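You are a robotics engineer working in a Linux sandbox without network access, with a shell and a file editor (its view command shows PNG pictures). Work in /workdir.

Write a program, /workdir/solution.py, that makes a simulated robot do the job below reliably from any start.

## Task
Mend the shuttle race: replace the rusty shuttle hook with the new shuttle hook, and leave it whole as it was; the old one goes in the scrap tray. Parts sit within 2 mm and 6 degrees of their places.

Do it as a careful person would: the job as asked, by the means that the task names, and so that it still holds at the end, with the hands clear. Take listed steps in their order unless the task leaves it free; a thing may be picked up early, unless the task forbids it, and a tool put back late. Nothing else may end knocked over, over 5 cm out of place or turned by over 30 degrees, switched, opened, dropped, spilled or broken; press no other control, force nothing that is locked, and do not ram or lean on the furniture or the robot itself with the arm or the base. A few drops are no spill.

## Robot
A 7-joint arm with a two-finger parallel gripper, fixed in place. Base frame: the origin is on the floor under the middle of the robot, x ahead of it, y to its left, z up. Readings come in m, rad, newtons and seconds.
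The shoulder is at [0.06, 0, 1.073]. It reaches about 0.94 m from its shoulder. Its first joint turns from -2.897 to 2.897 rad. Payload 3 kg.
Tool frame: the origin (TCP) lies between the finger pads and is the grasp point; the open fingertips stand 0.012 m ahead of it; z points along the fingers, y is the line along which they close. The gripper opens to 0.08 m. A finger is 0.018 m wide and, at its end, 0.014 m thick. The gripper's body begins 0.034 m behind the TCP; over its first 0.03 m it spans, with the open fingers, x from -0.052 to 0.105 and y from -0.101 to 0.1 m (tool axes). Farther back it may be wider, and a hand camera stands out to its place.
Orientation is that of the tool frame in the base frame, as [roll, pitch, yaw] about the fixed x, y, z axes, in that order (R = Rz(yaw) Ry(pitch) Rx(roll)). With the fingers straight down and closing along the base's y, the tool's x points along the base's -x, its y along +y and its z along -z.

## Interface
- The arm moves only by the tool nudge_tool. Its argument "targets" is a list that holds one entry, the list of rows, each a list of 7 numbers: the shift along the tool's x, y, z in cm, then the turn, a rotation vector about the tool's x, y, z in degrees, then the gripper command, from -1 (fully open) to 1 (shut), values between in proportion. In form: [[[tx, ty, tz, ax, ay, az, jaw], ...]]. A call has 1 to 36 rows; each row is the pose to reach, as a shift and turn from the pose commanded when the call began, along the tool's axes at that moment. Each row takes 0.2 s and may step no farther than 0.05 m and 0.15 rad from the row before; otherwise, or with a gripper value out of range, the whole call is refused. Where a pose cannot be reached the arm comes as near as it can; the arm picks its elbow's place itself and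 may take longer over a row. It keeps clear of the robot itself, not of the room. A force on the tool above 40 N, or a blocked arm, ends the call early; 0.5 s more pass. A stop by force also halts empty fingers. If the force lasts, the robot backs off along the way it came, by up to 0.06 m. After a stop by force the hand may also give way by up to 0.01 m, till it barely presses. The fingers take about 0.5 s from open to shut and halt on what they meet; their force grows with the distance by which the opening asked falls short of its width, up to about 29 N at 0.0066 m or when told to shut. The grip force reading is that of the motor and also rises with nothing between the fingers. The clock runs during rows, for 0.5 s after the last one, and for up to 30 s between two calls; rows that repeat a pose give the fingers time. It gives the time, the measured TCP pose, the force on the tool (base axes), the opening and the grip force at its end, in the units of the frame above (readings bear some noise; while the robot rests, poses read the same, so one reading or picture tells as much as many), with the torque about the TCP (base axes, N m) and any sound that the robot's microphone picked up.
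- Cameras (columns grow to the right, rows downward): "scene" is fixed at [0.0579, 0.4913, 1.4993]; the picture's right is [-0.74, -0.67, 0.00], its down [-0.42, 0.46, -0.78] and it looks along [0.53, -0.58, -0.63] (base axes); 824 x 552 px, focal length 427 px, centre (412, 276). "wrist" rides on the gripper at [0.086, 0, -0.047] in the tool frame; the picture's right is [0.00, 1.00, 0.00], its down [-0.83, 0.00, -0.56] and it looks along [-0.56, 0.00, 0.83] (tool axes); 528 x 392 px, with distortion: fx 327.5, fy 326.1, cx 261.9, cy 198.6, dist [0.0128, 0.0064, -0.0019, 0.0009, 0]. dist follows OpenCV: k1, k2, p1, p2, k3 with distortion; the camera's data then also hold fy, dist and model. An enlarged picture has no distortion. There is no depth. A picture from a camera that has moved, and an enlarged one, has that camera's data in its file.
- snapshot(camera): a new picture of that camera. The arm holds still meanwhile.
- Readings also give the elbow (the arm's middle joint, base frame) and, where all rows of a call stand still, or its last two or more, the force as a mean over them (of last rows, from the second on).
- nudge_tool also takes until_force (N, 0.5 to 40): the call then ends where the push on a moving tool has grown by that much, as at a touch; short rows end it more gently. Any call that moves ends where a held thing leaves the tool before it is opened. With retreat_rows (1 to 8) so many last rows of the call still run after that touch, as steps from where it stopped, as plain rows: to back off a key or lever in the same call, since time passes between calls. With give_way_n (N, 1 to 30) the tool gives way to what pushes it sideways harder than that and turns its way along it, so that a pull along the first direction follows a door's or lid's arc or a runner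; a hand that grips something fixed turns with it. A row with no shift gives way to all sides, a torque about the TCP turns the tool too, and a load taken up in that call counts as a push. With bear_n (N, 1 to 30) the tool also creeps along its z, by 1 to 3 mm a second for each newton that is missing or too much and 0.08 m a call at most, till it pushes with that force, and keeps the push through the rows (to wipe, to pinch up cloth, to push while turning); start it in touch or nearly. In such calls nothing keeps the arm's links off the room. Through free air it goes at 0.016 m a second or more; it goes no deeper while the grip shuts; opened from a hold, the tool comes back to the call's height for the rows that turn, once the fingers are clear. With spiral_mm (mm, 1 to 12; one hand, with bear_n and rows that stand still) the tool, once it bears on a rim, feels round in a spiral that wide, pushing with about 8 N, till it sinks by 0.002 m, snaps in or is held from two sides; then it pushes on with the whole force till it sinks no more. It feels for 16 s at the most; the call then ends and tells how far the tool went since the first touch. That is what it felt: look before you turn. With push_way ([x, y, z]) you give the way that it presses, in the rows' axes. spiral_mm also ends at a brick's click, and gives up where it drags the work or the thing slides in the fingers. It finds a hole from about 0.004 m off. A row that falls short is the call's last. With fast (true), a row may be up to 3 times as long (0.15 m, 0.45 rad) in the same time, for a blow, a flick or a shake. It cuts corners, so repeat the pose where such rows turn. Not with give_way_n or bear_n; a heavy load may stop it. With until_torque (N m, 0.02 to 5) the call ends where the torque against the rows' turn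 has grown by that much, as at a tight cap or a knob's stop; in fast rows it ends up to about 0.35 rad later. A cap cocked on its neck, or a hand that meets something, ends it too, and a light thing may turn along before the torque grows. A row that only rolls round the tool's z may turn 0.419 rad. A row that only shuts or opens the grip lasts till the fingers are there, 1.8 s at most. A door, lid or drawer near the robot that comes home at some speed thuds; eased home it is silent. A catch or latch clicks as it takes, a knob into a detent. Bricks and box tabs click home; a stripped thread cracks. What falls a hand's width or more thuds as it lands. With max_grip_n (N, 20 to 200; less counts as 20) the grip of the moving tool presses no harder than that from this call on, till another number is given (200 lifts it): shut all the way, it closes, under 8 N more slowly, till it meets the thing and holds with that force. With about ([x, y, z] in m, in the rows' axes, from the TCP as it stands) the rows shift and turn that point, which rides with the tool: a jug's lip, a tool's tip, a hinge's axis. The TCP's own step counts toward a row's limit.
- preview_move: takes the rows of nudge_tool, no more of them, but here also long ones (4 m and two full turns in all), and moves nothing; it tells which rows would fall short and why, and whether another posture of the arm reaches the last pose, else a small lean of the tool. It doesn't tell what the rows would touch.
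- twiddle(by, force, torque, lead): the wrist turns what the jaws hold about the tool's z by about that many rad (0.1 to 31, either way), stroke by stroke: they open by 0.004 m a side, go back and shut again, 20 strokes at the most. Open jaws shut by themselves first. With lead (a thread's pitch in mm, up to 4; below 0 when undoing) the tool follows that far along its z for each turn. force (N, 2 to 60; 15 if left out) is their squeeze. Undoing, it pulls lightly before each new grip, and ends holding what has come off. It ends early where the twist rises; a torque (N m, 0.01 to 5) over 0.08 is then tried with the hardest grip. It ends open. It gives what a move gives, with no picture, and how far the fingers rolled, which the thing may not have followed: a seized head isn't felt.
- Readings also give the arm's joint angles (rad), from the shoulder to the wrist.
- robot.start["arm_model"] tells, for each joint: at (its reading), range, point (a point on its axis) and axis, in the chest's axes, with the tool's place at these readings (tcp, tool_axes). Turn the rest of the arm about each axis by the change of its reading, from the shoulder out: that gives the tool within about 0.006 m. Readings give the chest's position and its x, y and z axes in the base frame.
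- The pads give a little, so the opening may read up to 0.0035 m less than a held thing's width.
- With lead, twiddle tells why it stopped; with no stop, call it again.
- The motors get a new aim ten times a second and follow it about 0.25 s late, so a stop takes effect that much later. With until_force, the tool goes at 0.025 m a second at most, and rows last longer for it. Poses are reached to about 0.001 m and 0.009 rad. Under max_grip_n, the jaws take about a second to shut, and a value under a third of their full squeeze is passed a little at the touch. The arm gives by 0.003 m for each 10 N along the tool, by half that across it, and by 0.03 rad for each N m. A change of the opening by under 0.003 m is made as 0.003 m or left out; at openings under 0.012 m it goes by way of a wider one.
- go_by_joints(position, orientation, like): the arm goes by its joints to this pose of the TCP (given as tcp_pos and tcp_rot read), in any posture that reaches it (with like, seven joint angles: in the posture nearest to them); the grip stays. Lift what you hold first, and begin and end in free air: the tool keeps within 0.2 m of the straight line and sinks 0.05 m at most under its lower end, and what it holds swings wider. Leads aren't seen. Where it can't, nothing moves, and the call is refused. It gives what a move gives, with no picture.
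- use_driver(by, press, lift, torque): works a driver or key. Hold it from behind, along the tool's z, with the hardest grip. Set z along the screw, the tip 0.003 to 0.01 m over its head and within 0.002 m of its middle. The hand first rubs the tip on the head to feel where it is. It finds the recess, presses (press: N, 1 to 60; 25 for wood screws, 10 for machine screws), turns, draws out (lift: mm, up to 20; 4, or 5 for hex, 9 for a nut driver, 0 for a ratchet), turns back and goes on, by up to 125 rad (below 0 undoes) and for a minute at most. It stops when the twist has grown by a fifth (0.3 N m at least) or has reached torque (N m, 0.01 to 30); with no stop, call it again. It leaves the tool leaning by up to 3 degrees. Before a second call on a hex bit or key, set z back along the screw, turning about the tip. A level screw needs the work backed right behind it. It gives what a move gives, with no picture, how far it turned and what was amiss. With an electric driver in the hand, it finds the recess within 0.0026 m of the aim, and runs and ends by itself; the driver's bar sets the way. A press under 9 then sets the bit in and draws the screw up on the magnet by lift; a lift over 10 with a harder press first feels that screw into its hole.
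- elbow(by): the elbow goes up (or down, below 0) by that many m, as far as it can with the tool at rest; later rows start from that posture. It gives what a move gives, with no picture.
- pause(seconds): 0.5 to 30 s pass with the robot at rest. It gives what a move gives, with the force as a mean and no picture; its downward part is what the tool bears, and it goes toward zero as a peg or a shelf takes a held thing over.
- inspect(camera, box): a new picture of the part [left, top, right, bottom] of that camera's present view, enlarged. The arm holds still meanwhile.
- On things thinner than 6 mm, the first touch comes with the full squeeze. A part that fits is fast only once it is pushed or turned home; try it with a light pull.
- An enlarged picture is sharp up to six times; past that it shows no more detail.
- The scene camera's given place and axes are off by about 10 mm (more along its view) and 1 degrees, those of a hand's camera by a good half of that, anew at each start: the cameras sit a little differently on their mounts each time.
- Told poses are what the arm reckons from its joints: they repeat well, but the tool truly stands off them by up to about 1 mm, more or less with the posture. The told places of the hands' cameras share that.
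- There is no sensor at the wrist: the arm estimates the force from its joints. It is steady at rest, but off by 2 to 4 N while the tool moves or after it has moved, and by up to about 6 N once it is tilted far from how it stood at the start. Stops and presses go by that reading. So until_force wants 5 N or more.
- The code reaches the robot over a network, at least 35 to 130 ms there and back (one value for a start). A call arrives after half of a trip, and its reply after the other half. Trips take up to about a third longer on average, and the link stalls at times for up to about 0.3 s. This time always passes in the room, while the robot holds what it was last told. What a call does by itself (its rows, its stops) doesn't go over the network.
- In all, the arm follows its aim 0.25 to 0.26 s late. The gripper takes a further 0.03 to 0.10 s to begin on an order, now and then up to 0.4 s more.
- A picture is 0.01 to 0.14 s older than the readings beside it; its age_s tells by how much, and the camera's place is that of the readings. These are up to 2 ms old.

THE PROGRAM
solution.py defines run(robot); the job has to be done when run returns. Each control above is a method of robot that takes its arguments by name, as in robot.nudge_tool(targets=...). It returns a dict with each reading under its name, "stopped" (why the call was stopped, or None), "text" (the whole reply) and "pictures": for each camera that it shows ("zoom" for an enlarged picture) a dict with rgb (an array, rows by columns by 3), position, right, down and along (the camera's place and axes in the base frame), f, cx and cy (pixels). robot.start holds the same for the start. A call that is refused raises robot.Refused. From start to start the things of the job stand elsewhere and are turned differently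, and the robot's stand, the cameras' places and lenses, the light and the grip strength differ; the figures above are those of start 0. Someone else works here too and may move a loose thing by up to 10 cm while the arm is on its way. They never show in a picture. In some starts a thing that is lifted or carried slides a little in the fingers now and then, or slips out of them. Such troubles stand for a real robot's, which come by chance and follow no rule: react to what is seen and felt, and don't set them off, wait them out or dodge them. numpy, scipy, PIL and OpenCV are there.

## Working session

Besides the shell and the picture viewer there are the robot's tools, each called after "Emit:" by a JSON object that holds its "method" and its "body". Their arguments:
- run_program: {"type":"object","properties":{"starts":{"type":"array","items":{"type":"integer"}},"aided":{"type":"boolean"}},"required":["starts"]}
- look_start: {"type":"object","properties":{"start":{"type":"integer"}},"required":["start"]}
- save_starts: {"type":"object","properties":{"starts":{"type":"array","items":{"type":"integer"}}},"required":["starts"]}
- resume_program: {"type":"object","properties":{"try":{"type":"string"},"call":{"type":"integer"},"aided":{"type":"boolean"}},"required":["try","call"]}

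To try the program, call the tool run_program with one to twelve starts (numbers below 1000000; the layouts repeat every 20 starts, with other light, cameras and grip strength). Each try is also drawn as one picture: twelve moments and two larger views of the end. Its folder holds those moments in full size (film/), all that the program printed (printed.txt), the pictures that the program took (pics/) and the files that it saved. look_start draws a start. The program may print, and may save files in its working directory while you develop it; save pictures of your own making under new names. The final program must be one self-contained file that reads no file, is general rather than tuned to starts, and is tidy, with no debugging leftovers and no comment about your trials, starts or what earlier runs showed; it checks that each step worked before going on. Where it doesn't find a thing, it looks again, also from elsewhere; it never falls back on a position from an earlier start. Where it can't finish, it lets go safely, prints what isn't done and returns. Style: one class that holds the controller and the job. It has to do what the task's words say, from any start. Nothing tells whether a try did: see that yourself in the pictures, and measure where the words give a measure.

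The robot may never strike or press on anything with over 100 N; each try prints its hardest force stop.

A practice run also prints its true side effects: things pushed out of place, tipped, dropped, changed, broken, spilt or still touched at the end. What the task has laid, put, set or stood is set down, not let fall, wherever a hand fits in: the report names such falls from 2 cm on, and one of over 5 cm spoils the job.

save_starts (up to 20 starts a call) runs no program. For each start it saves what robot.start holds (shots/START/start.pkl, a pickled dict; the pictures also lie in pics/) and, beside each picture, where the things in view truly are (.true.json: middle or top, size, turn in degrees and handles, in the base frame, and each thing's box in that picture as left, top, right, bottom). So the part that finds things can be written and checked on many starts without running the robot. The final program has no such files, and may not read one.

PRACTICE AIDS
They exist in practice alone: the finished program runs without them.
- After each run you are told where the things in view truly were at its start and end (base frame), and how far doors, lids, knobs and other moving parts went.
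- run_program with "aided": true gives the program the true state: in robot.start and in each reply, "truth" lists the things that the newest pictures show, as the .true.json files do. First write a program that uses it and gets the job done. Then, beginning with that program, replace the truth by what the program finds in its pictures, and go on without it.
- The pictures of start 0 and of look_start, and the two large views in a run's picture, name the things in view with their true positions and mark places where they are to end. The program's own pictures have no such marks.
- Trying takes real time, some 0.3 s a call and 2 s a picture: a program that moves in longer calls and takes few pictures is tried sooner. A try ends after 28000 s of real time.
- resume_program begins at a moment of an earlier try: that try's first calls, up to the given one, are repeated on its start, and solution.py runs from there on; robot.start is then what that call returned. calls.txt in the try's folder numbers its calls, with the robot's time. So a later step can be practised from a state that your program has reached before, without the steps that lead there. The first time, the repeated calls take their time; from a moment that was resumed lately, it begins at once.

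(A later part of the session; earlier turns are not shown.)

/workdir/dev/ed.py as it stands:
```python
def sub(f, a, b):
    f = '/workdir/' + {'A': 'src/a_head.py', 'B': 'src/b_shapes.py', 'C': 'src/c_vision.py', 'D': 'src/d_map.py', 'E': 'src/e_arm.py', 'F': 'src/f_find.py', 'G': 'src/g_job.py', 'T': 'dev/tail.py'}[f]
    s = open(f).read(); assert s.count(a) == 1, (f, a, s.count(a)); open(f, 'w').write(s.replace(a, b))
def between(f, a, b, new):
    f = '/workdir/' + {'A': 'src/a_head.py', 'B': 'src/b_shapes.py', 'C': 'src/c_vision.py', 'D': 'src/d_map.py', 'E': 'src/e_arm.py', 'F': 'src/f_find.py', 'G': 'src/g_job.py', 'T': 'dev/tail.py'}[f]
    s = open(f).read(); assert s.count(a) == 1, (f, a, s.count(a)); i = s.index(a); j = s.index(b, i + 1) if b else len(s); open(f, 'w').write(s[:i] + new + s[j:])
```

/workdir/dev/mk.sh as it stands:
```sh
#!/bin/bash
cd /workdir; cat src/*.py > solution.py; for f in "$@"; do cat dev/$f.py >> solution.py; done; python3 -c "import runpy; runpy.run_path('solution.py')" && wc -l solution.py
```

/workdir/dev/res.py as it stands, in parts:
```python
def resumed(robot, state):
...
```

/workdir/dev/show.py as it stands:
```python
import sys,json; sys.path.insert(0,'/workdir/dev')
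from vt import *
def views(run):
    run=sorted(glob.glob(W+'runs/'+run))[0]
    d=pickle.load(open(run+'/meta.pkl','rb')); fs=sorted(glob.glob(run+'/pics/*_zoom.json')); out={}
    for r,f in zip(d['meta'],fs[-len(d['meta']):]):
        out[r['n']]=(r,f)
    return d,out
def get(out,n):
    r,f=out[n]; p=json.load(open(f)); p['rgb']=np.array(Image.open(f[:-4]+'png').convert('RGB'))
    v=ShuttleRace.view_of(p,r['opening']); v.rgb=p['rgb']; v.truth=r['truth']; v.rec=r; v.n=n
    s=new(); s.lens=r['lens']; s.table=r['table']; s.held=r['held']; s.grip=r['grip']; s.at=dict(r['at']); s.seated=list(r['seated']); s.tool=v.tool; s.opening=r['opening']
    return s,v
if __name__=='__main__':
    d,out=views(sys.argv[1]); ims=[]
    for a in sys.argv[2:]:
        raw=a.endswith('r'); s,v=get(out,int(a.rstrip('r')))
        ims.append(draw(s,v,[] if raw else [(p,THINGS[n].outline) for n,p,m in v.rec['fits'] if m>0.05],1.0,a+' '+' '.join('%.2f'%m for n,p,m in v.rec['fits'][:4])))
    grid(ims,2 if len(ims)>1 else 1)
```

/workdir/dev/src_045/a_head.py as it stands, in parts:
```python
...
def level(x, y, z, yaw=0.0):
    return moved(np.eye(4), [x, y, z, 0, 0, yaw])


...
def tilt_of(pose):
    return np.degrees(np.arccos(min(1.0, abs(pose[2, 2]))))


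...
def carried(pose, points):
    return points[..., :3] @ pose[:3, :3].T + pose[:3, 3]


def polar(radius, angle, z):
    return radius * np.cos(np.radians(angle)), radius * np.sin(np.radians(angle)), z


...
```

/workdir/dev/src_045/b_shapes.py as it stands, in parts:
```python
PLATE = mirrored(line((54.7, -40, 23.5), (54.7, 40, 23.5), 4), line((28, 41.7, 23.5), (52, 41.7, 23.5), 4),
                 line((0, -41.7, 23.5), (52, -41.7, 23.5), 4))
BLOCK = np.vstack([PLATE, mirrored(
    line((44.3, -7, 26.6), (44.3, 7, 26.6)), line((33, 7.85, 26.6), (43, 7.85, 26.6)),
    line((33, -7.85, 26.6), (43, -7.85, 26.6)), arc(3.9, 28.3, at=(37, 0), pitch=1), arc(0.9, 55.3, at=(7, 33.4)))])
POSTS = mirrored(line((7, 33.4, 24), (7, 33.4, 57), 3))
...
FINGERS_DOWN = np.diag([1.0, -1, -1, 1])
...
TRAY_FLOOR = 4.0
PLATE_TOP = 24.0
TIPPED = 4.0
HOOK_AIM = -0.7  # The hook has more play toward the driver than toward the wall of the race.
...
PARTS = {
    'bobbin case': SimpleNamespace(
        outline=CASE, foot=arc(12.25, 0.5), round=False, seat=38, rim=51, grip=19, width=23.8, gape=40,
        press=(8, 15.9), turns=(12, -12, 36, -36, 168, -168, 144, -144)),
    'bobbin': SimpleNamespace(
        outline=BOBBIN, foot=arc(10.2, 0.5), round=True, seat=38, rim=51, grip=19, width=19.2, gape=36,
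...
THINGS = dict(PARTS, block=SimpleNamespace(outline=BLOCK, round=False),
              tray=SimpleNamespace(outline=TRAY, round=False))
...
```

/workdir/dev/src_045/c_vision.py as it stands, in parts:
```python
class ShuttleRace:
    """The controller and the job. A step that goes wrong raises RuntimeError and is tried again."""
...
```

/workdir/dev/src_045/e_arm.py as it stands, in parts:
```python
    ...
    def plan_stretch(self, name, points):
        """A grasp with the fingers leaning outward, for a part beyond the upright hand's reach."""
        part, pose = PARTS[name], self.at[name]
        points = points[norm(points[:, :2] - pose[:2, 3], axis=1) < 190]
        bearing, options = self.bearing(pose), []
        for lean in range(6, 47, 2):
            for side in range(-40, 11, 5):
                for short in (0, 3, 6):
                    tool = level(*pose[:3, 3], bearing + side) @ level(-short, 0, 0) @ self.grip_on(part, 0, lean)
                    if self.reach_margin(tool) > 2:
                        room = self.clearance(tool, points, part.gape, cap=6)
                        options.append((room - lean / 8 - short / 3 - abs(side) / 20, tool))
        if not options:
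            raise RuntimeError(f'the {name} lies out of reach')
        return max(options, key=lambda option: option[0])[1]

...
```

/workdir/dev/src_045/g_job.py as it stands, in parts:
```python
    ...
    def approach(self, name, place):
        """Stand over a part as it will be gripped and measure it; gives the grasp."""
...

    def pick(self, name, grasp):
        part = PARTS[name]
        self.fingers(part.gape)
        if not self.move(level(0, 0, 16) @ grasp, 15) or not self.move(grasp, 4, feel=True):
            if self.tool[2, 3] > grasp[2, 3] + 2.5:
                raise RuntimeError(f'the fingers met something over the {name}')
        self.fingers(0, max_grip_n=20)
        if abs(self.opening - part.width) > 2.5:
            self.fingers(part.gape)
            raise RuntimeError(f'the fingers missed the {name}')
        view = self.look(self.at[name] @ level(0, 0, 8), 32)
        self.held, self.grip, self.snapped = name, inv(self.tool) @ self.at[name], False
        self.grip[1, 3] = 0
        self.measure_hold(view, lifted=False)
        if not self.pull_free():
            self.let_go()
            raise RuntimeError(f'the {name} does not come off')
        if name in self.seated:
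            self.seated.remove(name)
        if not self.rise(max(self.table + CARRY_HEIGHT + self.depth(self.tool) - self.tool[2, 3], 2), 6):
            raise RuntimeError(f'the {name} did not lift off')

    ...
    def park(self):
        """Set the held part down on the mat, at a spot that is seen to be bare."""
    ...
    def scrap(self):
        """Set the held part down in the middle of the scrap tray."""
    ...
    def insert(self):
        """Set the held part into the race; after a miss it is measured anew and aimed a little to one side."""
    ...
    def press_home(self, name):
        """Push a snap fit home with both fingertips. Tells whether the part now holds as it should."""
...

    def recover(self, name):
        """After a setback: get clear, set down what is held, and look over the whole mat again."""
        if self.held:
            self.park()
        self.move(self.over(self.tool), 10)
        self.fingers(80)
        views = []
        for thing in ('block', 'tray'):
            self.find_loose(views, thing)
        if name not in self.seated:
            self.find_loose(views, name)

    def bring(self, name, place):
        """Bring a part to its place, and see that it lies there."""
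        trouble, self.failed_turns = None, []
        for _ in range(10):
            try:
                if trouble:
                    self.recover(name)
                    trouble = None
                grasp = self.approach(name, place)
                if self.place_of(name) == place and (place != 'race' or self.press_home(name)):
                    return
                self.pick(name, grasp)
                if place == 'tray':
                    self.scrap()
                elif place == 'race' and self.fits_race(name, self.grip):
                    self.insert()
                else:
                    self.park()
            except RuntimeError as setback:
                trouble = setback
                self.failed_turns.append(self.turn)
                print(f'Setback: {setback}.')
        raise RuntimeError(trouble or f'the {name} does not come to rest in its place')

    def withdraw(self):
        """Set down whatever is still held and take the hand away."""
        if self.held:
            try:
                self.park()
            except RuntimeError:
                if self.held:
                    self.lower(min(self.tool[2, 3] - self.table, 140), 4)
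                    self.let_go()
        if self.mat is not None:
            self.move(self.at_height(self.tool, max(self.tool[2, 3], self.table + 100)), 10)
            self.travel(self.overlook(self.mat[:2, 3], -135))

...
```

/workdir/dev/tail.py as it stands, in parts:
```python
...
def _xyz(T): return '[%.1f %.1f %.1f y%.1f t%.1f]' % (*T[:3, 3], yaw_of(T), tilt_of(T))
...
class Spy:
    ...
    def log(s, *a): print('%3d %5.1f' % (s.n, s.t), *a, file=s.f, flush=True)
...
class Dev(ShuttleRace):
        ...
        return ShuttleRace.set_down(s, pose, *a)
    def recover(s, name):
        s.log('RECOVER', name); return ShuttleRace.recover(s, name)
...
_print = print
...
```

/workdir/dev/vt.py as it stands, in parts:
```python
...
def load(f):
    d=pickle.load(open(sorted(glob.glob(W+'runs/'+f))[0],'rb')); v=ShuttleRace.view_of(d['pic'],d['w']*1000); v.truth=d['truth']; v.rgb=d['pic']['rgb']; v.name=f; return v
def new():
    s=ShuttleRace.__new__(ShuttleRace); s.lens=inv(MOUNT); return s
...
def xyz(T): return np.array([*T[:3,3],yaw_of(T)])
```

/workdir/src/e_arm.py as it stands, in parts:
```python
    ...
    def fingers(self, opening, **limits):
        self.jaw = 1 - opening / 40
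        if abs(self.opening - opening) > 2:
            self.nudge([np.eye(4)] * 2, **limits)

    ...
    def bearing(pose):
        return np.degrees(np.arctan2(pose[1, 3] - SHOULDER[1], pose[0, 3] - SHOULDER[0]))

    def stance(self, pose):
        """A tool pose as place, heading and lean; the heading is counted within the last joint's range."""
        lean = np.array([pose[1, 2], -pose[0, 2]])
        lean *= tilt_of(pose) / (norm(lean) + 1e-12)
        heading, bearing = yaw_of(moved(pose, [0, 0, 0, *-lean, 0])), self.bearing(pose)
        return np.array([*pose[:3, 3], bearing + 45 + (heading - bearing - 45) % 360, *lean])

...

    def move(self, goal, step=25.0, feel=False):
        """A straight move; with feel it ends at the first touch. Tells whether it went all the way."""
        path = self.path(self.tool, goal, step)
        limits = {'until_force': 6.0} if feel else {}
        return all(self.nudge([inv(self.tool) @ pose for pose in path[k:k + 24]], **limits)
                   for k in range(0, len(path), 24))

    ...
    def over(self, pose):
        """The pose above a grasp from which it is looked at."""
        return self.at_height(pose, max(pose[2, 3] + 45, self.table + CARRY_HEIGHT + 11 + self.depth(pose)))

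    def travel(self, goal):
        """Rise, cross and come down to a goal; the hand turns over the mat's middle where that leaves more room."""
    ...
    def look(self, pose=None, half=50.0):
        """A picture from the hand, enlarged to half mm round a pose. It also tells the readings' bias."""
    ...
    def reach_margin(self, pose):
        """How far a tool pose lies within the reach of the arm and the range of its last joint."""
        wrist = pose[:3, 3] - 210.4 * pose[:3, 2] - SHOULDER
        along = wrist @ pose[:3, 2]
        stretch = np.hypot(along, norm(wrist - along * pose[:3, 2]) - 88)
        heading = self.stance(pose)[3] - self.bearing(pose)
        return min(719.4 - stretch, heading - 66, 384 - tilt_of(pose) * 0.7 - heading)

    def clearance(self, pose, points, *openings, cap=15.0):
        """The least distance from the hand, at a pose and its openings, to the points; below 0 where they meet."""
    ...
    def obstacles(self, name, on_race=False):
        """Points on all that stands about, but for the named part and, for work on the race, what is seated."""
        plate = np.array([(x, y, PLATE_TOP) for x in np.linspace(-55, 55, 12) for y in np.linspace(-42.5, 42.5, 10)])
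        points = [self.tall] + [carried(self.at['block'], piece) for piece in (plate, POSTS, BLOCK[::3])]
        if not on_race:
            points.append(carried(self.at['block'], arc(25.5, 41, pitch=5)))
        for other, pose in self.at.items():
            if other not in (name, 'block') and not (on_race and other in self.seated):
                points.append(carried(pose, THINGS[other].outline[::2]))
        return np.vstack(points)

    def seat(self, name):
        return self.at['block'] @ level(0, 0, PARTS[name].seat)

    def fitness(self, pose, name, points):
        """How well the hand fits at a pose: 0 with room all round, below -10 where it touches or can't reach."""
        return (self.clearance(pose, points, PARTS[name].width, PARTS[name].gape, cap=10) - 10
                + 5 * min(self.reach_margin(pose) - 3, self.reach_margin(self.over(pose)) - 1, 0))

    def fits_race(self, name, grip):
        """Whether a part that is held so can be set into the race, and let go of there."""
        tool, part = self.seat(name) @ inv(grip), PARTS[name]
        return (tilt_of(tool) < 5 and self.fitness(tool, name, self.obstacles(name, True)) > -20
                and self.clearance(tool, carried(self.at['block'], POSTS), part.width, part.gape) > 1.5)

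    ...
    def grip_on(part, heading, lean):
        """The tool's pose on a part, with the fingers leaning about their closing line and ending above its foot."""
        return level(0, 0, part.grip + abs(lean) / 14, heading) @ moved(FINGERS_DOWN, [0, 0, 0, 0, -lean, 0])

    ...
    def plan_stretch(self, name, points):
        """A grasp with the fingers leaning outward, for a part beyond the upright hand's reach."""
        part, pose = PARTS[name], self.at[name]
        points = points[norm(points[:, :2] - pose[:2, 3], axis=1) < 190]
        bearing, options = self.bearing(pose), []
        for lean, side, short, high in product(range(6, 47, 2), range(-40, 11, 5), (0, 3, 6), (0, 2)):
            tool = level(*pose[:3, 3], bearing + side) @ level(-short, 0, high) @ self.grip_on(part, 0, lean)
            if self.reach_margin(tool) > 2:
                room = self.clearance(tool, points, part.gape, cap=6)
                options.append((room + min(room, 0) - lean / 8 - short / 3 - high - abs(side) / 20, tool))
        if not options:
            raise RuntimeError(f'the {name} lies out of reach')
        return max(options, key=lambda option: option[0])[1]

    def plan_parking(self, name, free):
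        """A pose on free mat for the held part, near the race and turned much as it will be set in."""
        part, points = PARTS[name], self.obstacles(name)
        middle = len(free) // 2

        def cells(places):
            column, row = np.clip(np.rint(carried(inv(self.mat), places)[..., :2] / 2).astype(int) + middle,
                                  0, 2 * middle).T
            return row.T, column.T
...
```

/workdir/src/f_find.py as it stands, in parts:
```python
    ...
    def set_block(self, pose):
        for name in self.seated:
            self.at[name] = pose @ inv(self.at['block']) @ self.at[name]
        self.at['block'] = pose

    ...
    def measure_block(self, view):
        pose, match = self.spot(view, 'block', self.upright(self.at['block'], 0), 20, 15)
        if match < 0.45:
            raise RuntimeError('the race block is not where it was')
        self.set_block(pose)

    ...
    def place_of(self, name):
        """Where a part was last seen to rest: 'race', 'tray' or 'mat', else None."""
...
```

```bash
cd /workdir/dev; python3 - <<'E'
from ed import *
sub('E', """        for lean, side, short, high in product(range(6, 47, 2), range(-40, 11, 5), (0, 3, 6), (0, 2)):
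            tool = level(*pose[:3, 3], bearing + side) @ level(-short, 0, high) @ self.grip_on(part, 0, lean)
            if self.reach_margin(tool) > 2:
                room = self.clearance(tool, points, part.gape, cap=6)
                options.append((room + min(room, 0) - lean / 8 - short / 3 - high - abs(side) / 20, tool))
""", """        for lean, side, short in product(range(6, 49), range(-40, 11, 2), (0, 3)):
            tool = level(*pose[:3, 3], bearing + side) @ level(-short, 0, -0.5) @ self.grip_on(part, 0, lean)
            if self.reach_margin(tool) > 2:
                room = self.clearance(tool, points, part.gape, cap=6)
                options.append((room + 2 * min(room, 0) - lean / 8 - short / 3 - abs(side) / 20, tool))
""")
sub('E', """np.linspace(-55, 55, 12) for y in np.linspace(-42.5, 42.5, 10)])
        points = [self.tall] + [carried(self.at['block'], piece) for piece in (plate, POSTS, BLOCK[::3])]""",
"""np.linspace(-55, 55, 12) for y in np.linspace(-42.5, 42.5, 10)])
        points = [self.tall] + [carried(self.at['block'], piece) for piece in (plate, PLATE, POSTS, BLOCK[::3])]""")
sub('G', """        if not self.move(level(0, 0, 16) @ grasp, 15) or not self.move(grasp, 4, feel=True):
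            if self.tool[2, 3] > grasp[2, 3] + 2.5:
                raise RuntimeError(f'the fingers met something over the {name}')
""", """        if not self.move(level(0, 0, 16) @ grasp, 15) or not self.move(grasp, 4, feel=True):
            if self.tool[2, 3] < grasp[2, 3] + 7:
                self.move(grasp, 1.5, feel=True)
            if self.tool[2, 3] > grasp[2, 3] + 3:
                raise RuntimeError(f'the fingers met something over the {name}')
""")
E
cat > q.py <<'E'
from show import *
d,out=views('046_start220'); s,v=get(out,100); s.tall=d['tall']; s.mat=d['mat']
name='new hook'; s.at[name]=level(787.8,528,777,152); s.table=777
t0=time.time(); pts=s.obstacles(name); t=s.plan_stretch(name,pts); print(xyz(t), tilt_of(t), s.reach_margin(t), s.clearance(t,pts,18), time.time()-t0)
E
python3 q.py; cat > e1.py <<'E'
def run(robot):
    s = resumed(robot, STATE); s.failed_turns = []
    try:
        for k in range(1):
            s.pick('new hook', s.approach('new hook', 'race')); s.park(); s.log('DONE')
    except RuntimeError as e: _print(e)
E
ls ../runs/048_start240 ../runs/046_start220 ../runs/045_start200 ../runs/048_start260| grep "state\(9\|10\)" | tr '\n' ' '; cp e1.py e0.py; sed -i "s#STATE#'048_start240/state99.pkl'#" e1.py; ./mk.sh tail res e1
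```

```text
[784.87 527.38 798.64  11.96] 44.0 2.871834607836149 -1.75139387947263 0.2214350700378418
state99.pkl state98.pkl state99.pkl state99.pkl 1278 solution.py
```

Emit:
{"method": "resume_program", "body": {"try": "048_start240", "call": 99, "aided": true}}

```text
start 240: the program ran to its end; ended at 131 s after 5 calls; force stops 0; side effects: race block is still touched; picture: runs/049_start240/film.png
truly, at the start (base frame, m): race block middle [0.713, 0.443, 0.804], turned 73.0 degrees; new shuttle hook middle [0.785, 0.524, 0.784], turned 152.0 degrees; race ring middle [0.713, 0.443, 0.816], turned 73.0 degrees; bobbin case middle [0.701, 0.446, 0.823], turned 73.0 degrees; race scrap top [0.636, 0.325, 0.781], turned -72.0 degrees; scrap tray middle [0.636, 0.325, 0.787], turned -72.0 degrees; thread spool middle [0.434, 0.511, 0.809], turned -54.0 degrees; thread spool middle [0.502, 0.511, 0.809], turned -133.0 degrees; thread spool middle [0.468, 0.544, 0.809], turned 144.0 degrees; thread spool middle [0.536, 0.544, 0.809], turned 179.0 degrees; spool rack middle [0.502, 0.544, 0.798], turned -135.0 degrees
truly, at the end (base frame, m): race block middle [0.713, 0.443, 0.804], turned 73.0 degrees; new shuttle hook middle [0.785, 0.524, 0.784], turned 152.0 degrees; green bobbin middle [0.585, 0.474, 0.783], turned 73.0 degrees; race ring middle [0.546, 0.409, 0.782], turned 88.0 degrees; rusty shuttle hook middle [0.628, 0.325, 0.788], turned 77.0 degrees; race scrap top [0.636, 0.325, 0.781], turned -73.0 degrees; tailor's chalk middle [0.644, 0.671, 0.778], turned -115.0 degrees; thread spool middle [0.57, 0.578, 0.809], turned -27.0 degrees; thread spool middle [0.536, 0.544, 0.809], turned 179.0 degrees; scrap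 tray middle [0.636, 0.325, 0.787], turned -73.0 degrees; thread spool middle [0.536, 0.612, 0.809], turned 90.0 degrees; thread spool middle [0.502, 0.511, 0.809], turned -133.0 degrees; spool rack middle [0.502, 0.544, 0.798], turned -135.0 degrees; thread spool middle [0.502, 0.578, 0.809], turned -172.0 degrees; thread spool middle [0.468, 0.544, 0.809], turned 144.0 degrees; leaflet middle [0.991, 0.773, 0.908], turned 45.0 degrees
the fingers met something over the new hook
```

```bash
cd /workdir; grep "PICK\|feel\|new hook 20\|0. 0. 0. 1.\]\|hold\|DONE" runs/049_start240/log.txt | cut -c1-190 | head -9; cp dev/e0.py dev/e1.py; sed -i "s#STATE#'046_start220/state98.pkl'#" dev/e1.py; dev/mk.sh tail res e1
```

```text
  2 125.6  spot 2 new hook 20 [787.6 528.0 777.7 y151.8 t0.0] m 0.68  TRUE [787.0 527.7 777.0 y152.0 t0]
  2 125.6 PICK new hook [784.7 527.4 799.3 y12.0 t43.0] turn -50 room -1.5 reach 2.3
  4 129.4    nudge 4 [-10.69  -0.8   11.14   0.2   -0.2    0.01   0.55] feel -> [784.2 526.6 804.9] F [-0.4, 2.1, 2.8] w 17.6 stopped in row 4: the force on the tool changed by as much as wa
  5 130.5    nudge 4 [-3.6  -0.8   4.22  0.24 -0.03  0.09  0.55] feel -> [784.  527.6 804.5] F [0.3, 2.5, 3.1] w 17.6 stopped in row 2: the force on the tool changed by as much as was aske 
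1278 solution.py
```

Emit:
{"method": "resume_program", "body": {"try": "046_start220", "call": 98, "aided": true}}

```text
start 220: the program ran to its end; ended at 122 s after 5 calls; force stops 0; side effects: race block is still touched; picture: runs/050_start220/film.png
truly, at the start (base frame, m): race block middle [0.713, 0.443, 0.804], turned 74.0 degrees; new shuttle hook middle [0.785, 0.524, 0.784], turned 152.0 degrees; race ring middle [0.713, 0.443, 0.816], turned 74.0 degrees; bobbin case middle [0.701, 0.446, 0.823], turned 74.0 degrees; race scrap top [0.636, 0.325, 0.781], turned -72.0 degrees; lid middle [0.35, 0.591, 0.844], turned -135.0 degrees; small jar middle [0.35, 0.591, 0.811], turned -135.0 degrees; thread spool middle [0.434, 0.511, 0.809], turned -54.0 degrees; thread spool middle [0.468, 0.545, 0.809], turned 144.0 degrees; thread spool middle [0.502, 0.511, 0.809], turned -133.0 degrees; thread spool middle [0.502, 0.579, 0.809], turned -172.0 degrees; button middle [0.42, 0.623, 0.777], turned -132.0 degrees; button middle [0.395, 0.649, 0.777], turned -85.0 degrees; thread spool middle [0.536, 0.545, 0.809], turned 179.0 degrees; spool rack middle [0.502, 0.545, 0.798], turned -135.0 degrees; button middle [0.444, 0.646, 0.777], turned -121.0 degrees
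truly, at the end (base frame, m): race block middle [0.713, 0.443, 0.804], turned 74.0 degrees; new shuttle hook middle [0.785, 0.524, 0.784], turned 152.0 degrees; green bobbin middle [0.644, 0.497, 0.783], turned 104.0 degrees; race ring middle [0.564, 0.393, 0.782], turned 58.0 degrees; bobbin case middle [0.608, 0.437, 0.785], turned 73.0 degrees; rusty shuttle hook middle [0.626, 0.323, 0.788], turned 74.0 degrees; race scrap top [0.636, 0.325, 0.781], turned -72.0 degrees; scrap tray middle [0.636, 0.325, 0.787], turned -72.0 degrees; thread spool middle [0.502, 0.511, 0.809], turned -133.0 degrees; spool rack middle [0.502, 0.545, 0.798], turned -135.0 degrees; leaflet middle [0.991, 0.774, 0.908], turned 45.0 degrees; lid middle [0.35, 0.591, 0.844], turned -135.0 degrees
the fingers met something over the new hook
```

```bash
cd /workdir; grep "PICK\|feel\|new hook 20\|0. 0. 0. 1.\]\|hold\|DONE" runs/050_start220/log.txt | cut -c1-190 | head -9
```

```text
  2 117.4  spot 2 new hook 20 [787.6 528.2 775.9 y152.9 t0.0] m 0.71  TRUE [787.0 527.7 777.0 y152.0 t0]
  2 117.4 PICK new hook [784.6 527.6 797.6 y12.0 t44.0] turn -51 room -2.1 reach 2.7
  4 121.0    nudge 5 [-12.29  -0.84  11.61  -0.17   0.11   0.08   0.55] feel -> [783.7 528.5 803. ] F [3.0, 4.0, 1.1] w 17.6 stopped in row 5: the force on the tool changed by as much as was
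  5 122.3    nudge 4 [-3.3   1.13  4.02  0.09  0.17 -0.    0.55] feel -> [784.6 528.  803.4] F [4.1, 2.9, 0.3] w 17.6 stopped in row 3: the force on the tool changed by as much as was aske 
```

```bash
cd /workdir/dev; grep -n "feel" ../src/*.py | cut -c1-170; python3 - <<'E'
from ed import *
sub('E', """    def move(self, goal, step=25.0, feel=False):
        \"\"\"A straight move; with feel it ends at the first touch. Tells whether it went all the way.\"\"\"
        path = self.path(self.tool, goal, step)
        limits = {'until_force': 6.0} if feel else {}
""", """    def move(self, goal, step=25.0, feel=False, touch=6.0):
        \"\"\"A straight move; with feel it ends at a touch of so many newtons. Tells whether it went all the way.\"\"\"
        path = self.path(self.tool, goal, step)
        limits = {'until_force': touch} if feel else {}
""")
sub('G', "self.move(grasp, 1.5, feel=True)", "self.move(grasp, 1.5, feel=True, touch=18.0)")
E
./mk.sh tail res e1
```

```text
../src/e_arm.py:52:    def move(self, goal, step=25.0, feel=False):
../src/e_arm.py:53:        """A straight move; with feel it ends at the first touch. Tells whether it went all the way."""
../src/e_arm.py:55:        limits = {'until_force': 6.0} if feel else {}
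../src/e_arm.py:103:            if not self.move(stop, 20 if self.held else 30, feel=room < 12):
../src/g_job.py:19:        if not self.move(level(0, 0, 16) @ grasp, 15) or not self.move(grasp, 4, feel=True):
../src/g_job.py:21:                self.move(grasp, 1.5, feel=True)
../src/g_job.py:68:        if self.move(level(0, 0, 35) @ goal, 15) and self.move(level(0, 0, 4) @ goal, 5, feel=True):
../src/g_job.py:112:        self.move(pose @ inv(self.grip), 5, feel=True)
1278 solution.py
```

Emit:
{"method": "resume_program", "body": {"try": "046_start220", "call": 98, "aided": true}}

```text
start 220: the program ran to its end; ended at 121 s after 4 calls; force stops 0; side effects: none; picture: runs/051_start220/film.png
truly, at the start (base frame, m): race block middle [0.713, 0.443, 0.804], turned 74.0 degrees; new shuttle hook middle [0.785, 0.524, 0.784], turned 152.0 degrees; race ring middle [0.713, 0.443, 0.816], turned 74.0 degrees; bobbin case middle [0.701, 0.446, 0.823], turned 74.0 degrees; race scrap top [0.636, 0.325, 0.781], turned -72.0 degrees; lid middle [0.35, 0.591, 0.844], turned -135.0 degrees; small jar middle [0.35, 0.591, 0.811], turned -135.0 degrees; thread spool middle [0.434, 0.511, 0.809], turned -54.0 degrees; thread spool middle [0.468, 0.545, 0.809], turned 144.0 degrees; thread spool middle [0.502, 0.511, 0.809], turned -133.0 degrees; thread spool middle [0.502, 0.579, 0.809], turned -172.0 degrees; button middle [0.42, 0.623, 0.777], turned -132.0 degrees; button middle [0.395, 0.649, 0.777], turned -85.0 degrees; thread spool middle [0.536, 0.545, 0.809], turned 179.0 degrees; spool rack middle [0.502, 0.545, 0.798], turned -135.0 degrees; button middle [0.444, 0.646, 0.777], turned -121.0 degrees
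truly, at the end (base frame, m): race block middle [0.713, 0.443, 0.804], turned 74.0 degrees; new shuttle hook middle [0.785, 0.524, 0.784], turned 152.0 degrees; green bobbin middle [0.644, 0.497, 0.783], turned 104.0 degrees; race ring middle [0.564, 0.393, 0.782], turned 58.0 degrees; bobbin case middle [0.608, 0.437, 0.785], turned 73.0 degrees; rusty shuttle hook middle [0.626, 0.323, 0.788], turned 74.0 degrees; race scrap top [0.636, 0.325, 0.781], turned -72.0 degrees; scrap tray middle [0.636, 0.325, 0.787], turned -72.0 degrees; spool rack middle [0.502, 0.545, 0.798], turned -135.0 degrees; leaflet middle [0.991, 0.774, 0.908], turned 45.0 degrees
the fingers met something over the new hook
```

```bash
cd /workdir; grep "PICK\|feel\|new hook 20\|0. 0. 0. 1.\]\|hold\|DONE" runs/051_start220/log.txt | cut -c1-190 | head -9
```

```text
  2 117.5  spot 2 new hook 20 [787.5 528.3 775.8 y153.1 t0.0] m 0.75  TRUE [787.0 527.7 777.0 y152.0 t0]
  2 117.5 PICK new hook [784.5 527.6 797.5 y12.0 t44.0] turn -51 room -2.2 reach 2.7
  4 121.1    nudge 5 [-11.45  -0.17  11.7    0.02  -0.12   0.07   0.55] feel -> [783.8 527.3 805.1] F [4.2, 2.4, 0.1] w 17.6 stopped in row 4: the force on the tool changed by as much as was
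```

```bash
cd /workdir/dev; python3 - <<'E'
from ed import *
sub('E', """    def move(self, goal, step=25.0, feel=False, touch=6.0):
        \"\"\"A straight move; with feel it ends at a touch of so many newtons. Tells whether it went all the way.\"\"\"
        path = self.path(self.tool, goal, step)
        limits = {'until_force': touch} if feel else {}
""", """    def move(self, goal, step=25.0, feel=False):
        \"\"\"A straight move; with feel it ends at the first touch. Tells whether it went all the way.\"\"\"
        path = self.path(self.tool, goal, step)
        limits = {'until_force': 6.0} if feel else {}
""")
sub('E', "product(range(6, 49), range(-40, 11, 2), (0, 3))", "product(range(6, 53, 2), range(-40, 11, 2), (0, 3))")
sub('E', "options.append((room + 2 * min(room, 0) - lean / 8", "options.append((room - lean / 8")
sub('E', """    def plan_parking(self, name, free):""", """    def gap_round_block(self, pose):
        \"\"\"How far the block, at a pose, would stand from the nearest other thing.\"\"\"
        points = np.vstack([self.tall] + [carried(self.at[name], THINGS[name].outline)
                                          for name in self.at if name not in ('block', *self.seated)])
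        return (abs(carried(inv(pose), points)[:, :2]) - PLATE_HALF).max(1).min()

    def plan_way_out(self, name, grasp):
        \"\"\"Where to slide the block if it hems in the grasp of a part on the mat, else None.\"\"\"
        def room(pose):
            return self.clearance(grasp, carried(pose, BLOCK), PARTS[name].gape, cap=8)

        block = self.at['block']
        if room(block) > 1 or self.place_of(name) != 'mat':
            return None
        poses = [level(*polar(shift, angle, 0)) @ block for shift in (8, 16, 24) for angle in range(0, 360, 20)]
        poses = [pose for pose in poses if self.gap_round_block(pose) > 3 and room(pose) > 2
                 and self.reach_margin(self.over(pose @ level(0, 0, 48) @ FINGERS_DOWN)) > 0]
        return max(poses, key=lambda pose: room(pose) - norm(pose - block) / 4, default=None)

    def plan_parking(self, name, free):""")
sub('B', "PLATE_TOP = 24.0\n", "PLATE_TOP, PLATE_HALF = 24.0, (55.0, 42.5)\n")
between('G', "    def pick(self, name, grasp):", "        if abs(self.opening - part.width)", '''    def close_on(self, name, grasp):
        self.fingers(PARTS[name].gape)
        if not self.move(level(0, 0, 16) @ grasp, 15) or not self.move(grasp, 4, feel=True):
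            if self.tool[2, 3] > grasp[2, 3] + 2.5:
                raise RuntimeError(f'the fingers met something over the {name}')
        self.fingers(0, max_grip_n=20)

    def slide_block(self, pose):
        """Take the race between the fingers, as one takes its ring, and slide the block to a pose nearby."""
        name, ring = 'race ring', PARTS['race ring']
        points, heading = self.obstacles(name, True), self.stance(self.tool)[3]
        grip = max((self.grip_on(ring, turn - 90, 0) for turn in ring.turns),
                   key=lambda grip: self.fitness(self.seat(name) @ grip, name, points)
                   - abs(self.stance(self.seat(name) @ grip)[3] - heading) / 150)
        self.travel(self.over(self.seat(name) @ grip))
        self.measure_block(self.look(self.seat(name), 45))
        self.close_on(name, self.seat(name) @ grip)
        if self.opening > ring.width / 2 and self.move(pose @ level(0, 0, ring.seat) @ grip, 2):
            self.set_block(pose)
        self.fingers(ring.gape)
        self.move(self.over(self.tool), 10)
        self.measure_block(self.look(self.seat(name), 45))

    def pick(self, name, grasp):
        part = PARTS[name]
        self.close_on(name, grasp)
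''')
between('G', "    def bring(self, name, place):", "    def withdraw", '''    def bring(self, name, place):
        """Bring a part to its place, and see that it lies there. A block that was slid aside for it is slid back."""
        trouble, home, self.failed_turns = None, None, []
        for _ in range(12):
            try:
                if trouble:
                    self.recover(name)
                    trouble = None
                grasp = self.approach(name, place)
                if self.place_of(name) == place and (place != 'race' or self.press_home(name)):
                    if home is None or self.gap_round_block(home) < 3:
                        return
                    aside, home = home, None
                else:
                    aside = self.plan_way_out(name, grasp)
                    home = self.at['block'] if home is None and aside is not None else home
                if aside is None:
                    self.pick(name, grasp)
                    self.deliver(place)
                else:
                    self.slide_block(aside)
            except RuntimeError as setback:
                trouble = setback
                self.failed_turns.append(self.turn)
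                print(f'Setback: {setback}.')
        raise RuntimeError(trouble or f'the {name} does not come to rest in its place')

''')
sub('G', """    def recover(self, name):""", """    def deliver(self, place):
        \"\"\"Take the held part to a place; one that is held unfit for the race is first set down to be taken anew.\"\"\"
        if place == 'tray':
            self.scrap()
        elif place == 'race' and self.fits_race(self.held, self.grip):
            self.insert()
        else:
            self.park()

    def recover(self, name):""")
sub('T', "    def recover(s, name):", """    def slide_block(s, pose):
        s.log('SLIDE', _xyz(s.at['block']), '->', _xyz(pose)); return ShuttleRace.slide_block(s, pose)
    def recover(s, name):""")
E
cat > e1.py <<'E'
def run(robot):
    s = resumed(robot, '046_start220/state98.pkl'); s.failed_turns = []
    try: s.bring('new hook', 'race')
    except RuntimeError as e: _print(e)
    except Exception: _print(traceback.format_exc()[-800:])
E
./mk.sh tail res e1
```

```text
1327 solution.py
```

Emit:
{"method": "resume_program", "body": {"try": "046_start220", "call": 98, "aided": true}}

```text
start 220: the program ran to its end; ended at 193 s after 49 calls; force stops 0; side effects: none; picture: runs/052_start220/film.png
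truly, at the start (base frame, m): race block middle [0.713, 0.443, 0.804], turned 74.0 degrees; new shuttle hook middle [0.785, 0.524, 0.784], turned 152.0 degrees; race ring middle [0.713, 0.443, 0.816], turned 74.0 degrees; bobbin case middle [0.701, 0.446, 0.823], turned 74.0 degrees; race scrap top [0.636, 0.325, 0.781], turned -72.0 degrees; lid middle [0.35, 0.591, 0.844], turned -135.0 degrees; small jar middle [0.35, 0.591, 0.811], turned -135.0 degrees; thread spool middle [0.434, 0.511, 0.809], turned -54.0 degrees; thread spool middle [0.468, 0.545, 0.809], turned 144.0 degrees; thread spool middle [0.502, 0.511, 0.809], turned -133.0 degrees; thread spool middle [0.502, 0.579, 0.809], turned -172.0 degrees; button middle [0.42, 0.623, 0.777], turned -132.0 degrees; button middle [0.395, 0.649, 0.777], turned -85.0 degrees; thread spool middle [0.536, 0.545, 0.809], turned 179.0 degrees; spool rack middle [0.502, 0.545, 0.798], turned -135.0 degrees; button middle [0.444, 0.646, 0.777], turned -121.0 degrees
truly, at the end (base frame, m): race block middle [0.713, 0.443, 0.804], turned 74.0 degrees; new shuttle hook middle [0.709, 0.444, 0.82], turned 74.0 degrees; green bobbin middle [0.644, 0.497, 0.783], turned 104.0 degrees; race ring middle [0.564, 0.393, 0.782], turned 58.0 degrees; bobbin case middle [0.608, 0.437, 0.785], turned 73.0 degrees; rusty shuttle hook middle [0.626, 0.323, 0.788], turned 74.0 degrees; race scrap top [0.636, 0.325, 0.781], turned -72.0 degrees; scrap tray middle [0.636, 0.325, 0.787], turned -72.0 degrees; thread spool middle [0.57, 0.579, 0.809], turned -27.0 degrees; thread spool middle [0.536, 0.545, 0.809], turned 179.0 degrees; thread spool middle [0.502, 0.511, 0.809], turned -133.0 degrees; spool rack middle [0.502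, 0.545, 0.798], turned -135.0 degrees; tailor's chalk middle [0.644, 0.672, 0.778], turned -115.0 degrees; thread spool middle [0.468, 0.545, 0.809], turned 144.0 degrees; thread spool middle [0.434, 0.511, 0.809], turned -54.0 degrees; lid middle [0.35, 0.591, 0.844], turned -135.0 degrees
Setback: the fingers met something over the new hook.
```

```bash
cd /workdir; grep "PICK\|feel\|spot\|0. 0. 0. 1.\]\|DONE\|SLIDE\|lower\|1.  \]  ->.* w [45]" runs/052_start220/log.txt | cut -c1-170 | head -50
```

```text
  2 118.0  spot 2 new hook 20 [787.7 528.3 775.8 y151.2 t0.0] m 0.73  TRUE [787.0 527.7 777.0 y152.0 t0]
  2 118.0 PICK new hook [784.8 527.7 797.5 y12.0 t44.0] turn -49 room -2.0 reach 2.5
  4 122.2    nudge 4 [-10.74   1.31  11.67  -0.06  -0.     0.16   0.55] feel -> [784.3 528.4 803.4] F [4.0, 1.5, -1.2] w 17.6 stopped in row 4: the force on the tool chan
  9 132.4  spot 9 block 240 [712.5 443.0 777.1 y73.7 t0.0] m 0.82 rel [-0.0 1.2 -0.2 y0.3 t0.0] TRUE [713.0 443.0 777.0 y74.0 t0]
 11 134.0  spot 11 block 240 [712.3 442.8 777.1 y73.6 t0.0] m 0.82 rel [-0.3 1.3 -0.2 y0.2 t0.0] TRUE [713.0 443.0 777.0 y74.0 t0]
 11 134.0  spot 9 tray 240 [636.5 325.7 777.1 y-72.6 t0.0] m 0.85  TRUE [636.0 325.0 777.0 y-72.0 t0]
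 11 134.0  spot 11 tray 240 [633.6 324.7 777.1 y-72.5 t0.0] m 0.79  TRUE [636.0 325.0 777.0 y-72.0 t0]
 11 134.0  spot 9 new hook 240 [785.6 527.5 777.0 y151.7 t0.0] m 0.83  TRUE [787.0 527.7 777.0 y152.0 t0]
 11 134.0  spot 9 new hook 40 [636.2 326.4 781.0 y148.1 t0.0] m 0.00  TRUE [787.0 527.7 777.0 y152.0 t0]
 11 134.0  spot 9 new hook 55 [713.3 445.1 801.0 y55.4 t0.0] m 0.46 rel [2.5 -0.3 24.0 y-18.2 t0.0] TRUE [787.0 527.7 777.0 y152.0 t0]
 11 134.0  spot 9 new hook 10 [707.2 441.9 813.0 y57.0 t0.0] m 0.51 rel [-2.2 4.6 36.0 y-16.6 t0.0] TRUE [787.0 527.7 777.0 y152.0 t0]
 11 134.0  spot 9 new hook 15 [705.1 440.4 818.0 y58.7 t0.0] m 0.52 rel [-4.3 6.2 41.0 y-14.9 t0.0] TRUE [787.0 527.7 777.0 y152.0 t0]
 11 134.0  spot 11 new hook 240 [785.6 527.5 777.0 y151.6 t0.0] m 0.81  TRUE [787.0 527.7 777.0 y152.0 t0]
 11 134.0  spot 11 new hook 40 [635.5 327.0 781.0 y148.6 t0.0] m 0.00  TRUE [787.0 527.7 777.0 y152.0 t0]
 11 134.0  spot 11 new hook 55 [714.2 445.7 801.0 y58.4 t0.0] m 0.48 rel [3.3 -1.0 23.9 y-15.2 t0.0] TRUE [787.0 527.7 777.0 y152.0 t0]
 11 134.0  spot 11 new hook 10 [707.1 440.7 813.0 y57.9 t0.0] m 0.51 rel [-3.5 4.3 36.0 y-15.7 t0.0] TRUE [787.0 527.7 777.0 y152.0 t0]
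 11 134.0  spot 11 new hook 15 [710.1 440.9 818.0 y-82.8 t0.0] m 0.55 rel [-2.4 1.5 41.0 y-156.4 t0.0] TRUE [787.0 527.7 777.0 y152.0 t0]
 14 144.3  spot 14 new hook 20 [787.7 528.6 777.4 y151.9 t0.0] m 0.82  TRUE [787.0 527.7 777.0 y152.0 t0]
 16 146.4  spot 16 new hook 20 [787.7 528.4 777.8 y152.4 t0.0] m 0.85  TRUE [787.0 527.7 777.0 y152.0 t0]
 17 148.4 PICK new hook [785.1 526.9 799.0 y30.0 t38.0] turn -32 room -2.8 reach 3.0
 20 152.7    nudge 4 [-8.96 -0.98 11.66  0.44  0.19 -0.15  0.55] feel -> [784.1 527.1 800.5] F [1.9, 1.0, 2.7] w 18.4  
 21 154.3    nudge 2 [0. 0. 0. 0. 0. 0. 1.]  -> [783.9 526.6 800.5] F [2.1, 0.7, 2.6] w 3.8  
 29 166.0    nudge 7 [-19.56   0.36  24.01  -0.11  -0.18   0.1    1.  ] feel -> [696.9 352.  804.3] F [3.0, 0.8, 0.8] w 3.8  
 30 167.2    nudge 3 [-2.69 -0.02  3.44  0.    0.    0.    1.  ] feel -> [697.  351.3 800.6] F [3.4, 2.1, 3.7] w 3.8  
 30 167.2  lower new hook True rel [-89.9 -15.3 -35.9 y60.1 t0.2]
 34 172.8  spot 34 new hook 20 [701.1 352.7 777.1 y133.4 t0.0] m 0.76  TRUE [700.0 351.9 777.0 y134.0 t0]
 34 172.8 PICK new hook [701.1 352.7 796.1 y43.4 t0.0] turn -0 room 8.5 reach 9.4
 36 176.3    nudge 5 [-0.72  0.2  16.5   0.2  -0.29  0.41  0.55] feel -> [701.8 352.4 796.8] F [0.5, 2.0, 0.6] w 17.8  
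 37 177.6    nudge 2 [0. 0. 0. 0. 0. 0. 1.]  -> [701.3 352.6 796.8] F [0.6, 2.1, 0.2] w 3.5  
 42 184.7  spot 42 block 20 [713.6 442.8 777.4 y73.4 t0.0] m 0.83 rel [0.4 -1.2 0.3 y-0.2 t0.0] TRUE [713.0 443.0 777.0 y74.0 t0]
 43 186.4    nudge 4 [ 2.34 -0.43 17.97  0.01  0.33 -0.59  1.  ] feel -> [714.6 442.1 841.6] F [-0.6, 1.4, 1.2] w 3.5  
 45 188.5    nudge 7 [ 0.01 -0.05  9.45  0.    0.    0.    1.  ] feel -> [715.  442.5 832.8] F [0.3, 0.7, 2.9] w 3.5  
 45 188.5  lower new hook True rel [0.4 -1.5 -0.3 y0.0 t0.2]
 49 192.7  spot 49 block 20 [713.6 442.7 777.2 y73.4 t0.0] m 0.78 rel [-0.1 -0.1 -0.2 y0.0 t0.0] TRUE [713.0 443.0 777.0 y74.0 t0]
 49 192.7  spot 49 new hook 20 [714.9 442.4 813.4 y73.9 t0.0] m 0.88 rel [0.1 -1.3 36.2 y0.5 t0.0] TRUE [713.0 442.8 813.0 y74.0 t0]
```

```bash
cd /workdir/dev; cat > q.py <<'E'
from show import *
s=new(); s.__dict__.update(pickle.load(open(W+'runs/046_start220/state98.pkl','rb'))); s.held=None; s.opening=18
name='new hook'; s.at[name]=level(787.7,528.3,775.8,152)
g=s.plan_stretch(name,s.obstacles(name)); print(xyz(g), s.place_of(name), s.table)
b=s.at['block']
for sh in (0,8,16):
  for a in range(0,360,40):
    p=level(*polar(sh,a,0))@b
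    print(sh,a,'room %.1f gap %.1f reach %.1f'%(s.clearance(g,carried(p,BLOCK),18,cap=8),s.gap_round_block(p),s.reach_margin(s.over(p@level(0,0,48)@FINGERS_DOWN))))
    if not sh: break
E
python3 q.py
```

```text
[784.77 527.68 797.44  11.98] mat 777.0191560280158
0 0 room -1.5 gap 27.4 reach -15.3
8 0 room -3.6 gap 25.1 reach -15.6
8 40 room -6.6 gap 20.7 reach -15.2
8 80 room -7.0 gap 19.5 reach -14.9
8 120 room -5.2 gap 21.9 reach -14.7
8 160 room -1.9 gap 21.0 reach -14.8
8 200 room 1.6 gap 22.5 reach -15.1
8 240 room 2.3 gap 20.5 reach -15.5
8 280 room 3.0 gap 21.2 reach -15.8
8 320 room -0.0 gap 25.1 reach -15.8
16 0 room -5.2 gap 22.8 reach -15.9
16 40 room -9.0 gap 14.1 reach -15.2
16 80 room -8.4 gap 11.5 reach -14.5
16 120 room -8.1 gap 16.4 reach -14.1
16 160 room -2.3 gap 13.0 reach -14.3
16 200 room 5.1 gap 16.1 reach -15.0
16 240 room 4.1 gap 12.7 reach -15.8
16 280 room 5.5 gap 14.0 reach -16.4
16 320 room 2.2 gap 22.0 reach -16.4
```

```bash
cd /workdir/dev; python3 - <<'E'
from ed import *
sub('E', "                 and self.reach_margin(self.over(pose @ level(0, 0, 48) @ FINGERS_DOWN)) > 0]", "                 and self.reach_margin(level(*pose[:2, 3], self.table + 45, self.bearing(pose) + 180) @ FINGERS_DOWN) > 3]")
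between('E', "    def plan_way_out", "    def plan_parking", '''    def plan_way_out(self, name, grasp):
        """Where to slide the block if it hems in the grasp of a part on the mat, else None."""
        def room(pose):
            return self.clearance(grasp, carried(pose, BLOCK), PARTS[name].gape, cap=8)

        def will_do(pose):
            tool = level(*pose[:2, 3], self.table + PARTS['bobbin'].rim, self.bearing(pose) + 180) @ FINGERS_DOWN
            return room(pose) > 3 and self.gap_round_block(pose) > 3 and self.reach_margin(tool) > 3

        block = self.at['block']
        if room(block) > 1 or self.place_of(name) != 'mat':
            return None
        poses = [level(*polar(shift, angle, 0)) @ block for shift in (8, 16, 24) for angle in range(0, 360, 20)]
        return max(filter(will_do, poses), key=lambda pose: room(pose) - norm(pose - block) / 4, default=None)

''')
E
./mk.sh tail res e1
```

```text
1329 solution.py
```

Emit:
{"method": "resume_program", "body": {"try": "046_start220", "call": 98, "aided": true}}

```text
start 220: the program ran to its end; ended at 241 s after 97 calls; force stops 0; side effects: none; picture: runs/053_start220/film.png
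truly, at the start (base frame, m): race block middle [0.713, 0.443, 0.804], turned 74.0 degrees; new shuttle hook middle [0.785, 0.524, 0.784], turned 152.0 degrees; race ring middle [0.713, 0.443, 0.816], turned 74.0 degrees; bobbin case middle [0.701, 0.446, 0.823], turned 74.0 degrees; race scrap top [0.636, 0.325, 0.781], turned -72.0 degrees; lid middle [0.35, 0.591, 0.844], turned -135.0 degrees; small jar middle [0.35, 0.591, 0.811], turned -135.0 degrees; thread spool middle [0.434, 0.511, 0.809], turned -54.0 degrees; thread spool middle [0.468, 0.545, 0.809], turned 144.0 degrees; thread spool middle [0.502, 0.511, 0.809], turned -133.0 degrees; thread spool middle [0.502, 0.579, 0.809], turned -172.0 degrees; button middle [0.42, 0.623, 0.777], turned -132.0 degrees; button middle [0.395, 0.649, 0.777], turned -85.0 degrees; thread spool middle [0.536, 0.545, 0.809], turned 179.0 degrees; spool rack middle [0.502, 0.545, 0.798], turned -135.0 degrees; button middle [0.444, 0.646, 0.777], turned -121.0 degrees
truly, at the end (base frame, m): race block middle [0.706, 0.437, 0.804], turned 79.0 degrees; new shuttle hook middle [0.702, 0.438, 0.82], turned 81.0 degrees; green bobbin middle [0.644, 0.497, 0.783], turned 104.0 degrees; race ring middle [0.564, 0.393, 0.782], turned 58.0 degrees; bobbin case middle [0.608, 0.437, 0.785], turned 73.0 degrees; rusty shuttle hook middle [0.626, 0.323, 0.788], turned 74.0 degrees; race scrap top [0.636, 0.325, 0.781], turned -72.0 degrees; scrap tray middle [0.636, 0.325, 0.787], turned -72.0 degrees; thread spool middle [0.57, 0.579, 0.809], turned -27.0 degrees; thread spool middle [0.536, 0.545, 0.809], turned 179.0 degrees; thread spool middle [0.502, 0.511, 0.809], turned -133.0 degrees; spool rack middle [0.502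, 0.545, 0.798], turned -135.0 degrees; thread spool middle [0.502, 0.579, 0.809], turned -172.0 degrees; tailor's chalk middle [0.644, 0.672, 0.778], turned -115.0 degrees; thread spool middle [0.468, 0.545, 0.809], turned 144.0 degrees; thread spool middle [0.434, 0.511, 0.809], turned -54.0 degrees
```

```bash
cd /workdir; grep "PICK\|spot\|0. 0. 0. 1.\]\|DONE\|SLIDE\|lower\|1.  \] *->.* w [45][0-9]" runs/053_start220/log.txt | grep -v "spot.* \(40\|55\|10\|15\|240\) \["| cut -c1-170 | head -50
```

```text
  2 118.0  spot 2 new hook 20 [787.7 528.3 775.8 y151.2 t0.0] m 0.73  TRUE [787.0 527.7 777.0 y152.0 t0]
  2 118.0 SLIDE [713.6 442.7 777.3 y73.4 t0.0] -> [701.3 432.4 777.3 y73.4 t0.0]
  4 120.8  spot 4 block 20 [713.3 443.0 777.1 y73.6 t0.0] m 0.73 rel [0.2 0.4 -0.2 y0.2 t0.0] TRUE [713.0 443.0 777.0 y74.0 t0]
  8 127.6    nudge 2 [0. 0. 0. 0. 0. 0. 1.]  -> [713.4 442.6 824.6] F [6.5, 6.6, 0.4] w 51.8  
  9 130.0    nudge 9 [-14.51   7.27  -0.44  -0.1    0.09   0.14   1.  ]  -> [700.9 434.3 824.4] F [6.0, 11.2, 0.2] w 51.7  
 12 133.2  spot 12 block 20 [704.3 435.5 777.2 y78.1 t0.0] m 0.73 rel [3.8 -1.9 -0.1 y4.8 t0.0] TRUE [703.0 435.0 777.0 y78.0 t0]
 14 136.1  spot 14 new hook 20 [787.6 528.6 776.2 y152.5 t0.0] m 0.72  TRUE [787.0 527.7 777.0 y152.0 t0]
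 14 136.1 PICK new hook [784.7 527.9 797.8 y12.0 t44.0] turn -51 room 5.5 reach 2.5
 18 143.6    nudge 2 [0. 0. 0. 0. 0. 0. 1.]  -> [783.6 528.2 798.3] F [3.8, 3.4, 0.8] w 3.5  
 28 157.4  lower new hook True rel [96.1 40.2 -36.0 y59.9 t0.2]
 32 163.8  spot 32 new hook 20 [685.1 538.3 777.4 y139.4 t0.0] m 0.79  TRUE [684.7 537.2 777.0 y140.0 t0]
 32 163.8 PICK new hook [685.1 538.3 796.5 y40.7 t8.0] turn -9 room 8.9 reach 6.3
 35 169.0    nudge 2 [0. 0. 0. 0. 0. 0. 1.]  -> [684.9 538.4 796.9] F [0.7, 1.1, -1.2] w 3.8  
 44 181.3  lower new hook True rel [23.9 107.1 -36.4 y0.1 t0.2]
 48 186.7  spot 48 new hook 20 [604.2 480.2 777.4 y79.1 t0.0] m 0.73  TRUE [603.1 481.2 777.0 y79.0 t0]
 48 186.7 PICK new hook [604.2 480.2 796.4 y-60.9 t0.0] turn -50 room 10.2 reach 78.2
 51 191.5    nudge 2 [0. 0. 0. 0. 0. 0. 1.]  -> [604.  479.4 796.6] F [0.5, 2.0, 0.7] w 3.5  
 56 197.5  spot 56 block 20 [704.1 434.8 777.1 y78.0 t0.0] m 0.82 rel [-0.7 0.1 -0.1 y-0.2 t0.0] TRUE [703.0 435.0 777.0 y78.0 t0]
 64 203.8  lower new hook False rel [-0.4 -1.0 4.1 y1.5 t0.0]
 67 206.5  spot 67 block 20 [704.1 434.9 777.1 y78.0 t0.0] m 0.80 rel [0.1 -0.0 0.0 y0.0 t0.0] TRUE [703.0 435.0 777.0 y78.0 t0]
 70 210.1  lower new hook False rel [-0.2 -1.4 3.9 y-0.0 t0.4]
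 73 213.4  spot 73 block 20 [704.0 434.8 777.2 y78.0 t0.0] m 0.79 rel [-0.1 0.1 0.0 y0.0 t0.0] TRUE [703.0 435.0 777.0 y78.0 t0]
 81 220.5  lower new hook False rel [-0.1 -0.9 0.3 y-0.1 t0.5]
 85 225.7  spot 85 block 20 [704.3 435.2 777.2 y78.0 t0.0] m 0.81 rel [0.5 -0.2 -0.0 y-0.0 t0.0] TRUE [703.0 435.0 777.0 y78.0 t0]
 85 225.7  spot 85 new hook 20 [705.3 435.4 813.5 y79.6 t0.0] m 0.87 rel [0.4 -0.9 36.3 y1.6 t0.0] TRUE [704.1 435.3 813.0 y80.0 t0]
 85 225.7 SLIDE [704.3 435.2 777.2 y78.0 t0.0] -> [713.6 442.7 777.3 y73.4 t0.0]
 87 227.8  spot 87 block 20 [704.1 435.4 777.0 y78.1 t0.0] m 0.72 rel [0.1 0.2 -0.1 y0.1 t0.0] TRUE [703.0 435.0 777.0 y78.0 t0]
 91 233.8    nudge 2 [0. 0. 0. 0. 0. 0. 1.]  -> [704.  434.9 824.8] F [1.0, 1.2, 2.5] w 51.8  
 92 235.6    nudge 6 [11.17 -4.36 -0.25 -0.38  0.11  4.55  1.  ]  -> [711.7 438.3 823.1] F [-4.9, -10.7, 2.1] w 51.7  
 95 238.8  spot 95 block 20 [706.7 437.1 777.1 y79.3 t0.0] m 0.74 rel [-7.4 5.0 -0.2 y5.9 t0.0] TRUE [706.0 437.0 777.0 y79.0 t0]
 97 240.5  spot 97 block 20 [706.7 436.8 777.5 y79.2 t0.0] m 0.81 rel [-0.2 -0.1 0.4 y-0.1 t0.0] TRUE [706.0 437.0 777.0 y79.0 t0]
 97 240.5  spot 97 new hook 20 [707.4 436.9 813.7 y81.2 t0.0] m 0.86 rel [0.2 -0.6 36.3 y1.9 t0.0] TRUE [706.1 437.3 813.0 y81.0 t0]
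```

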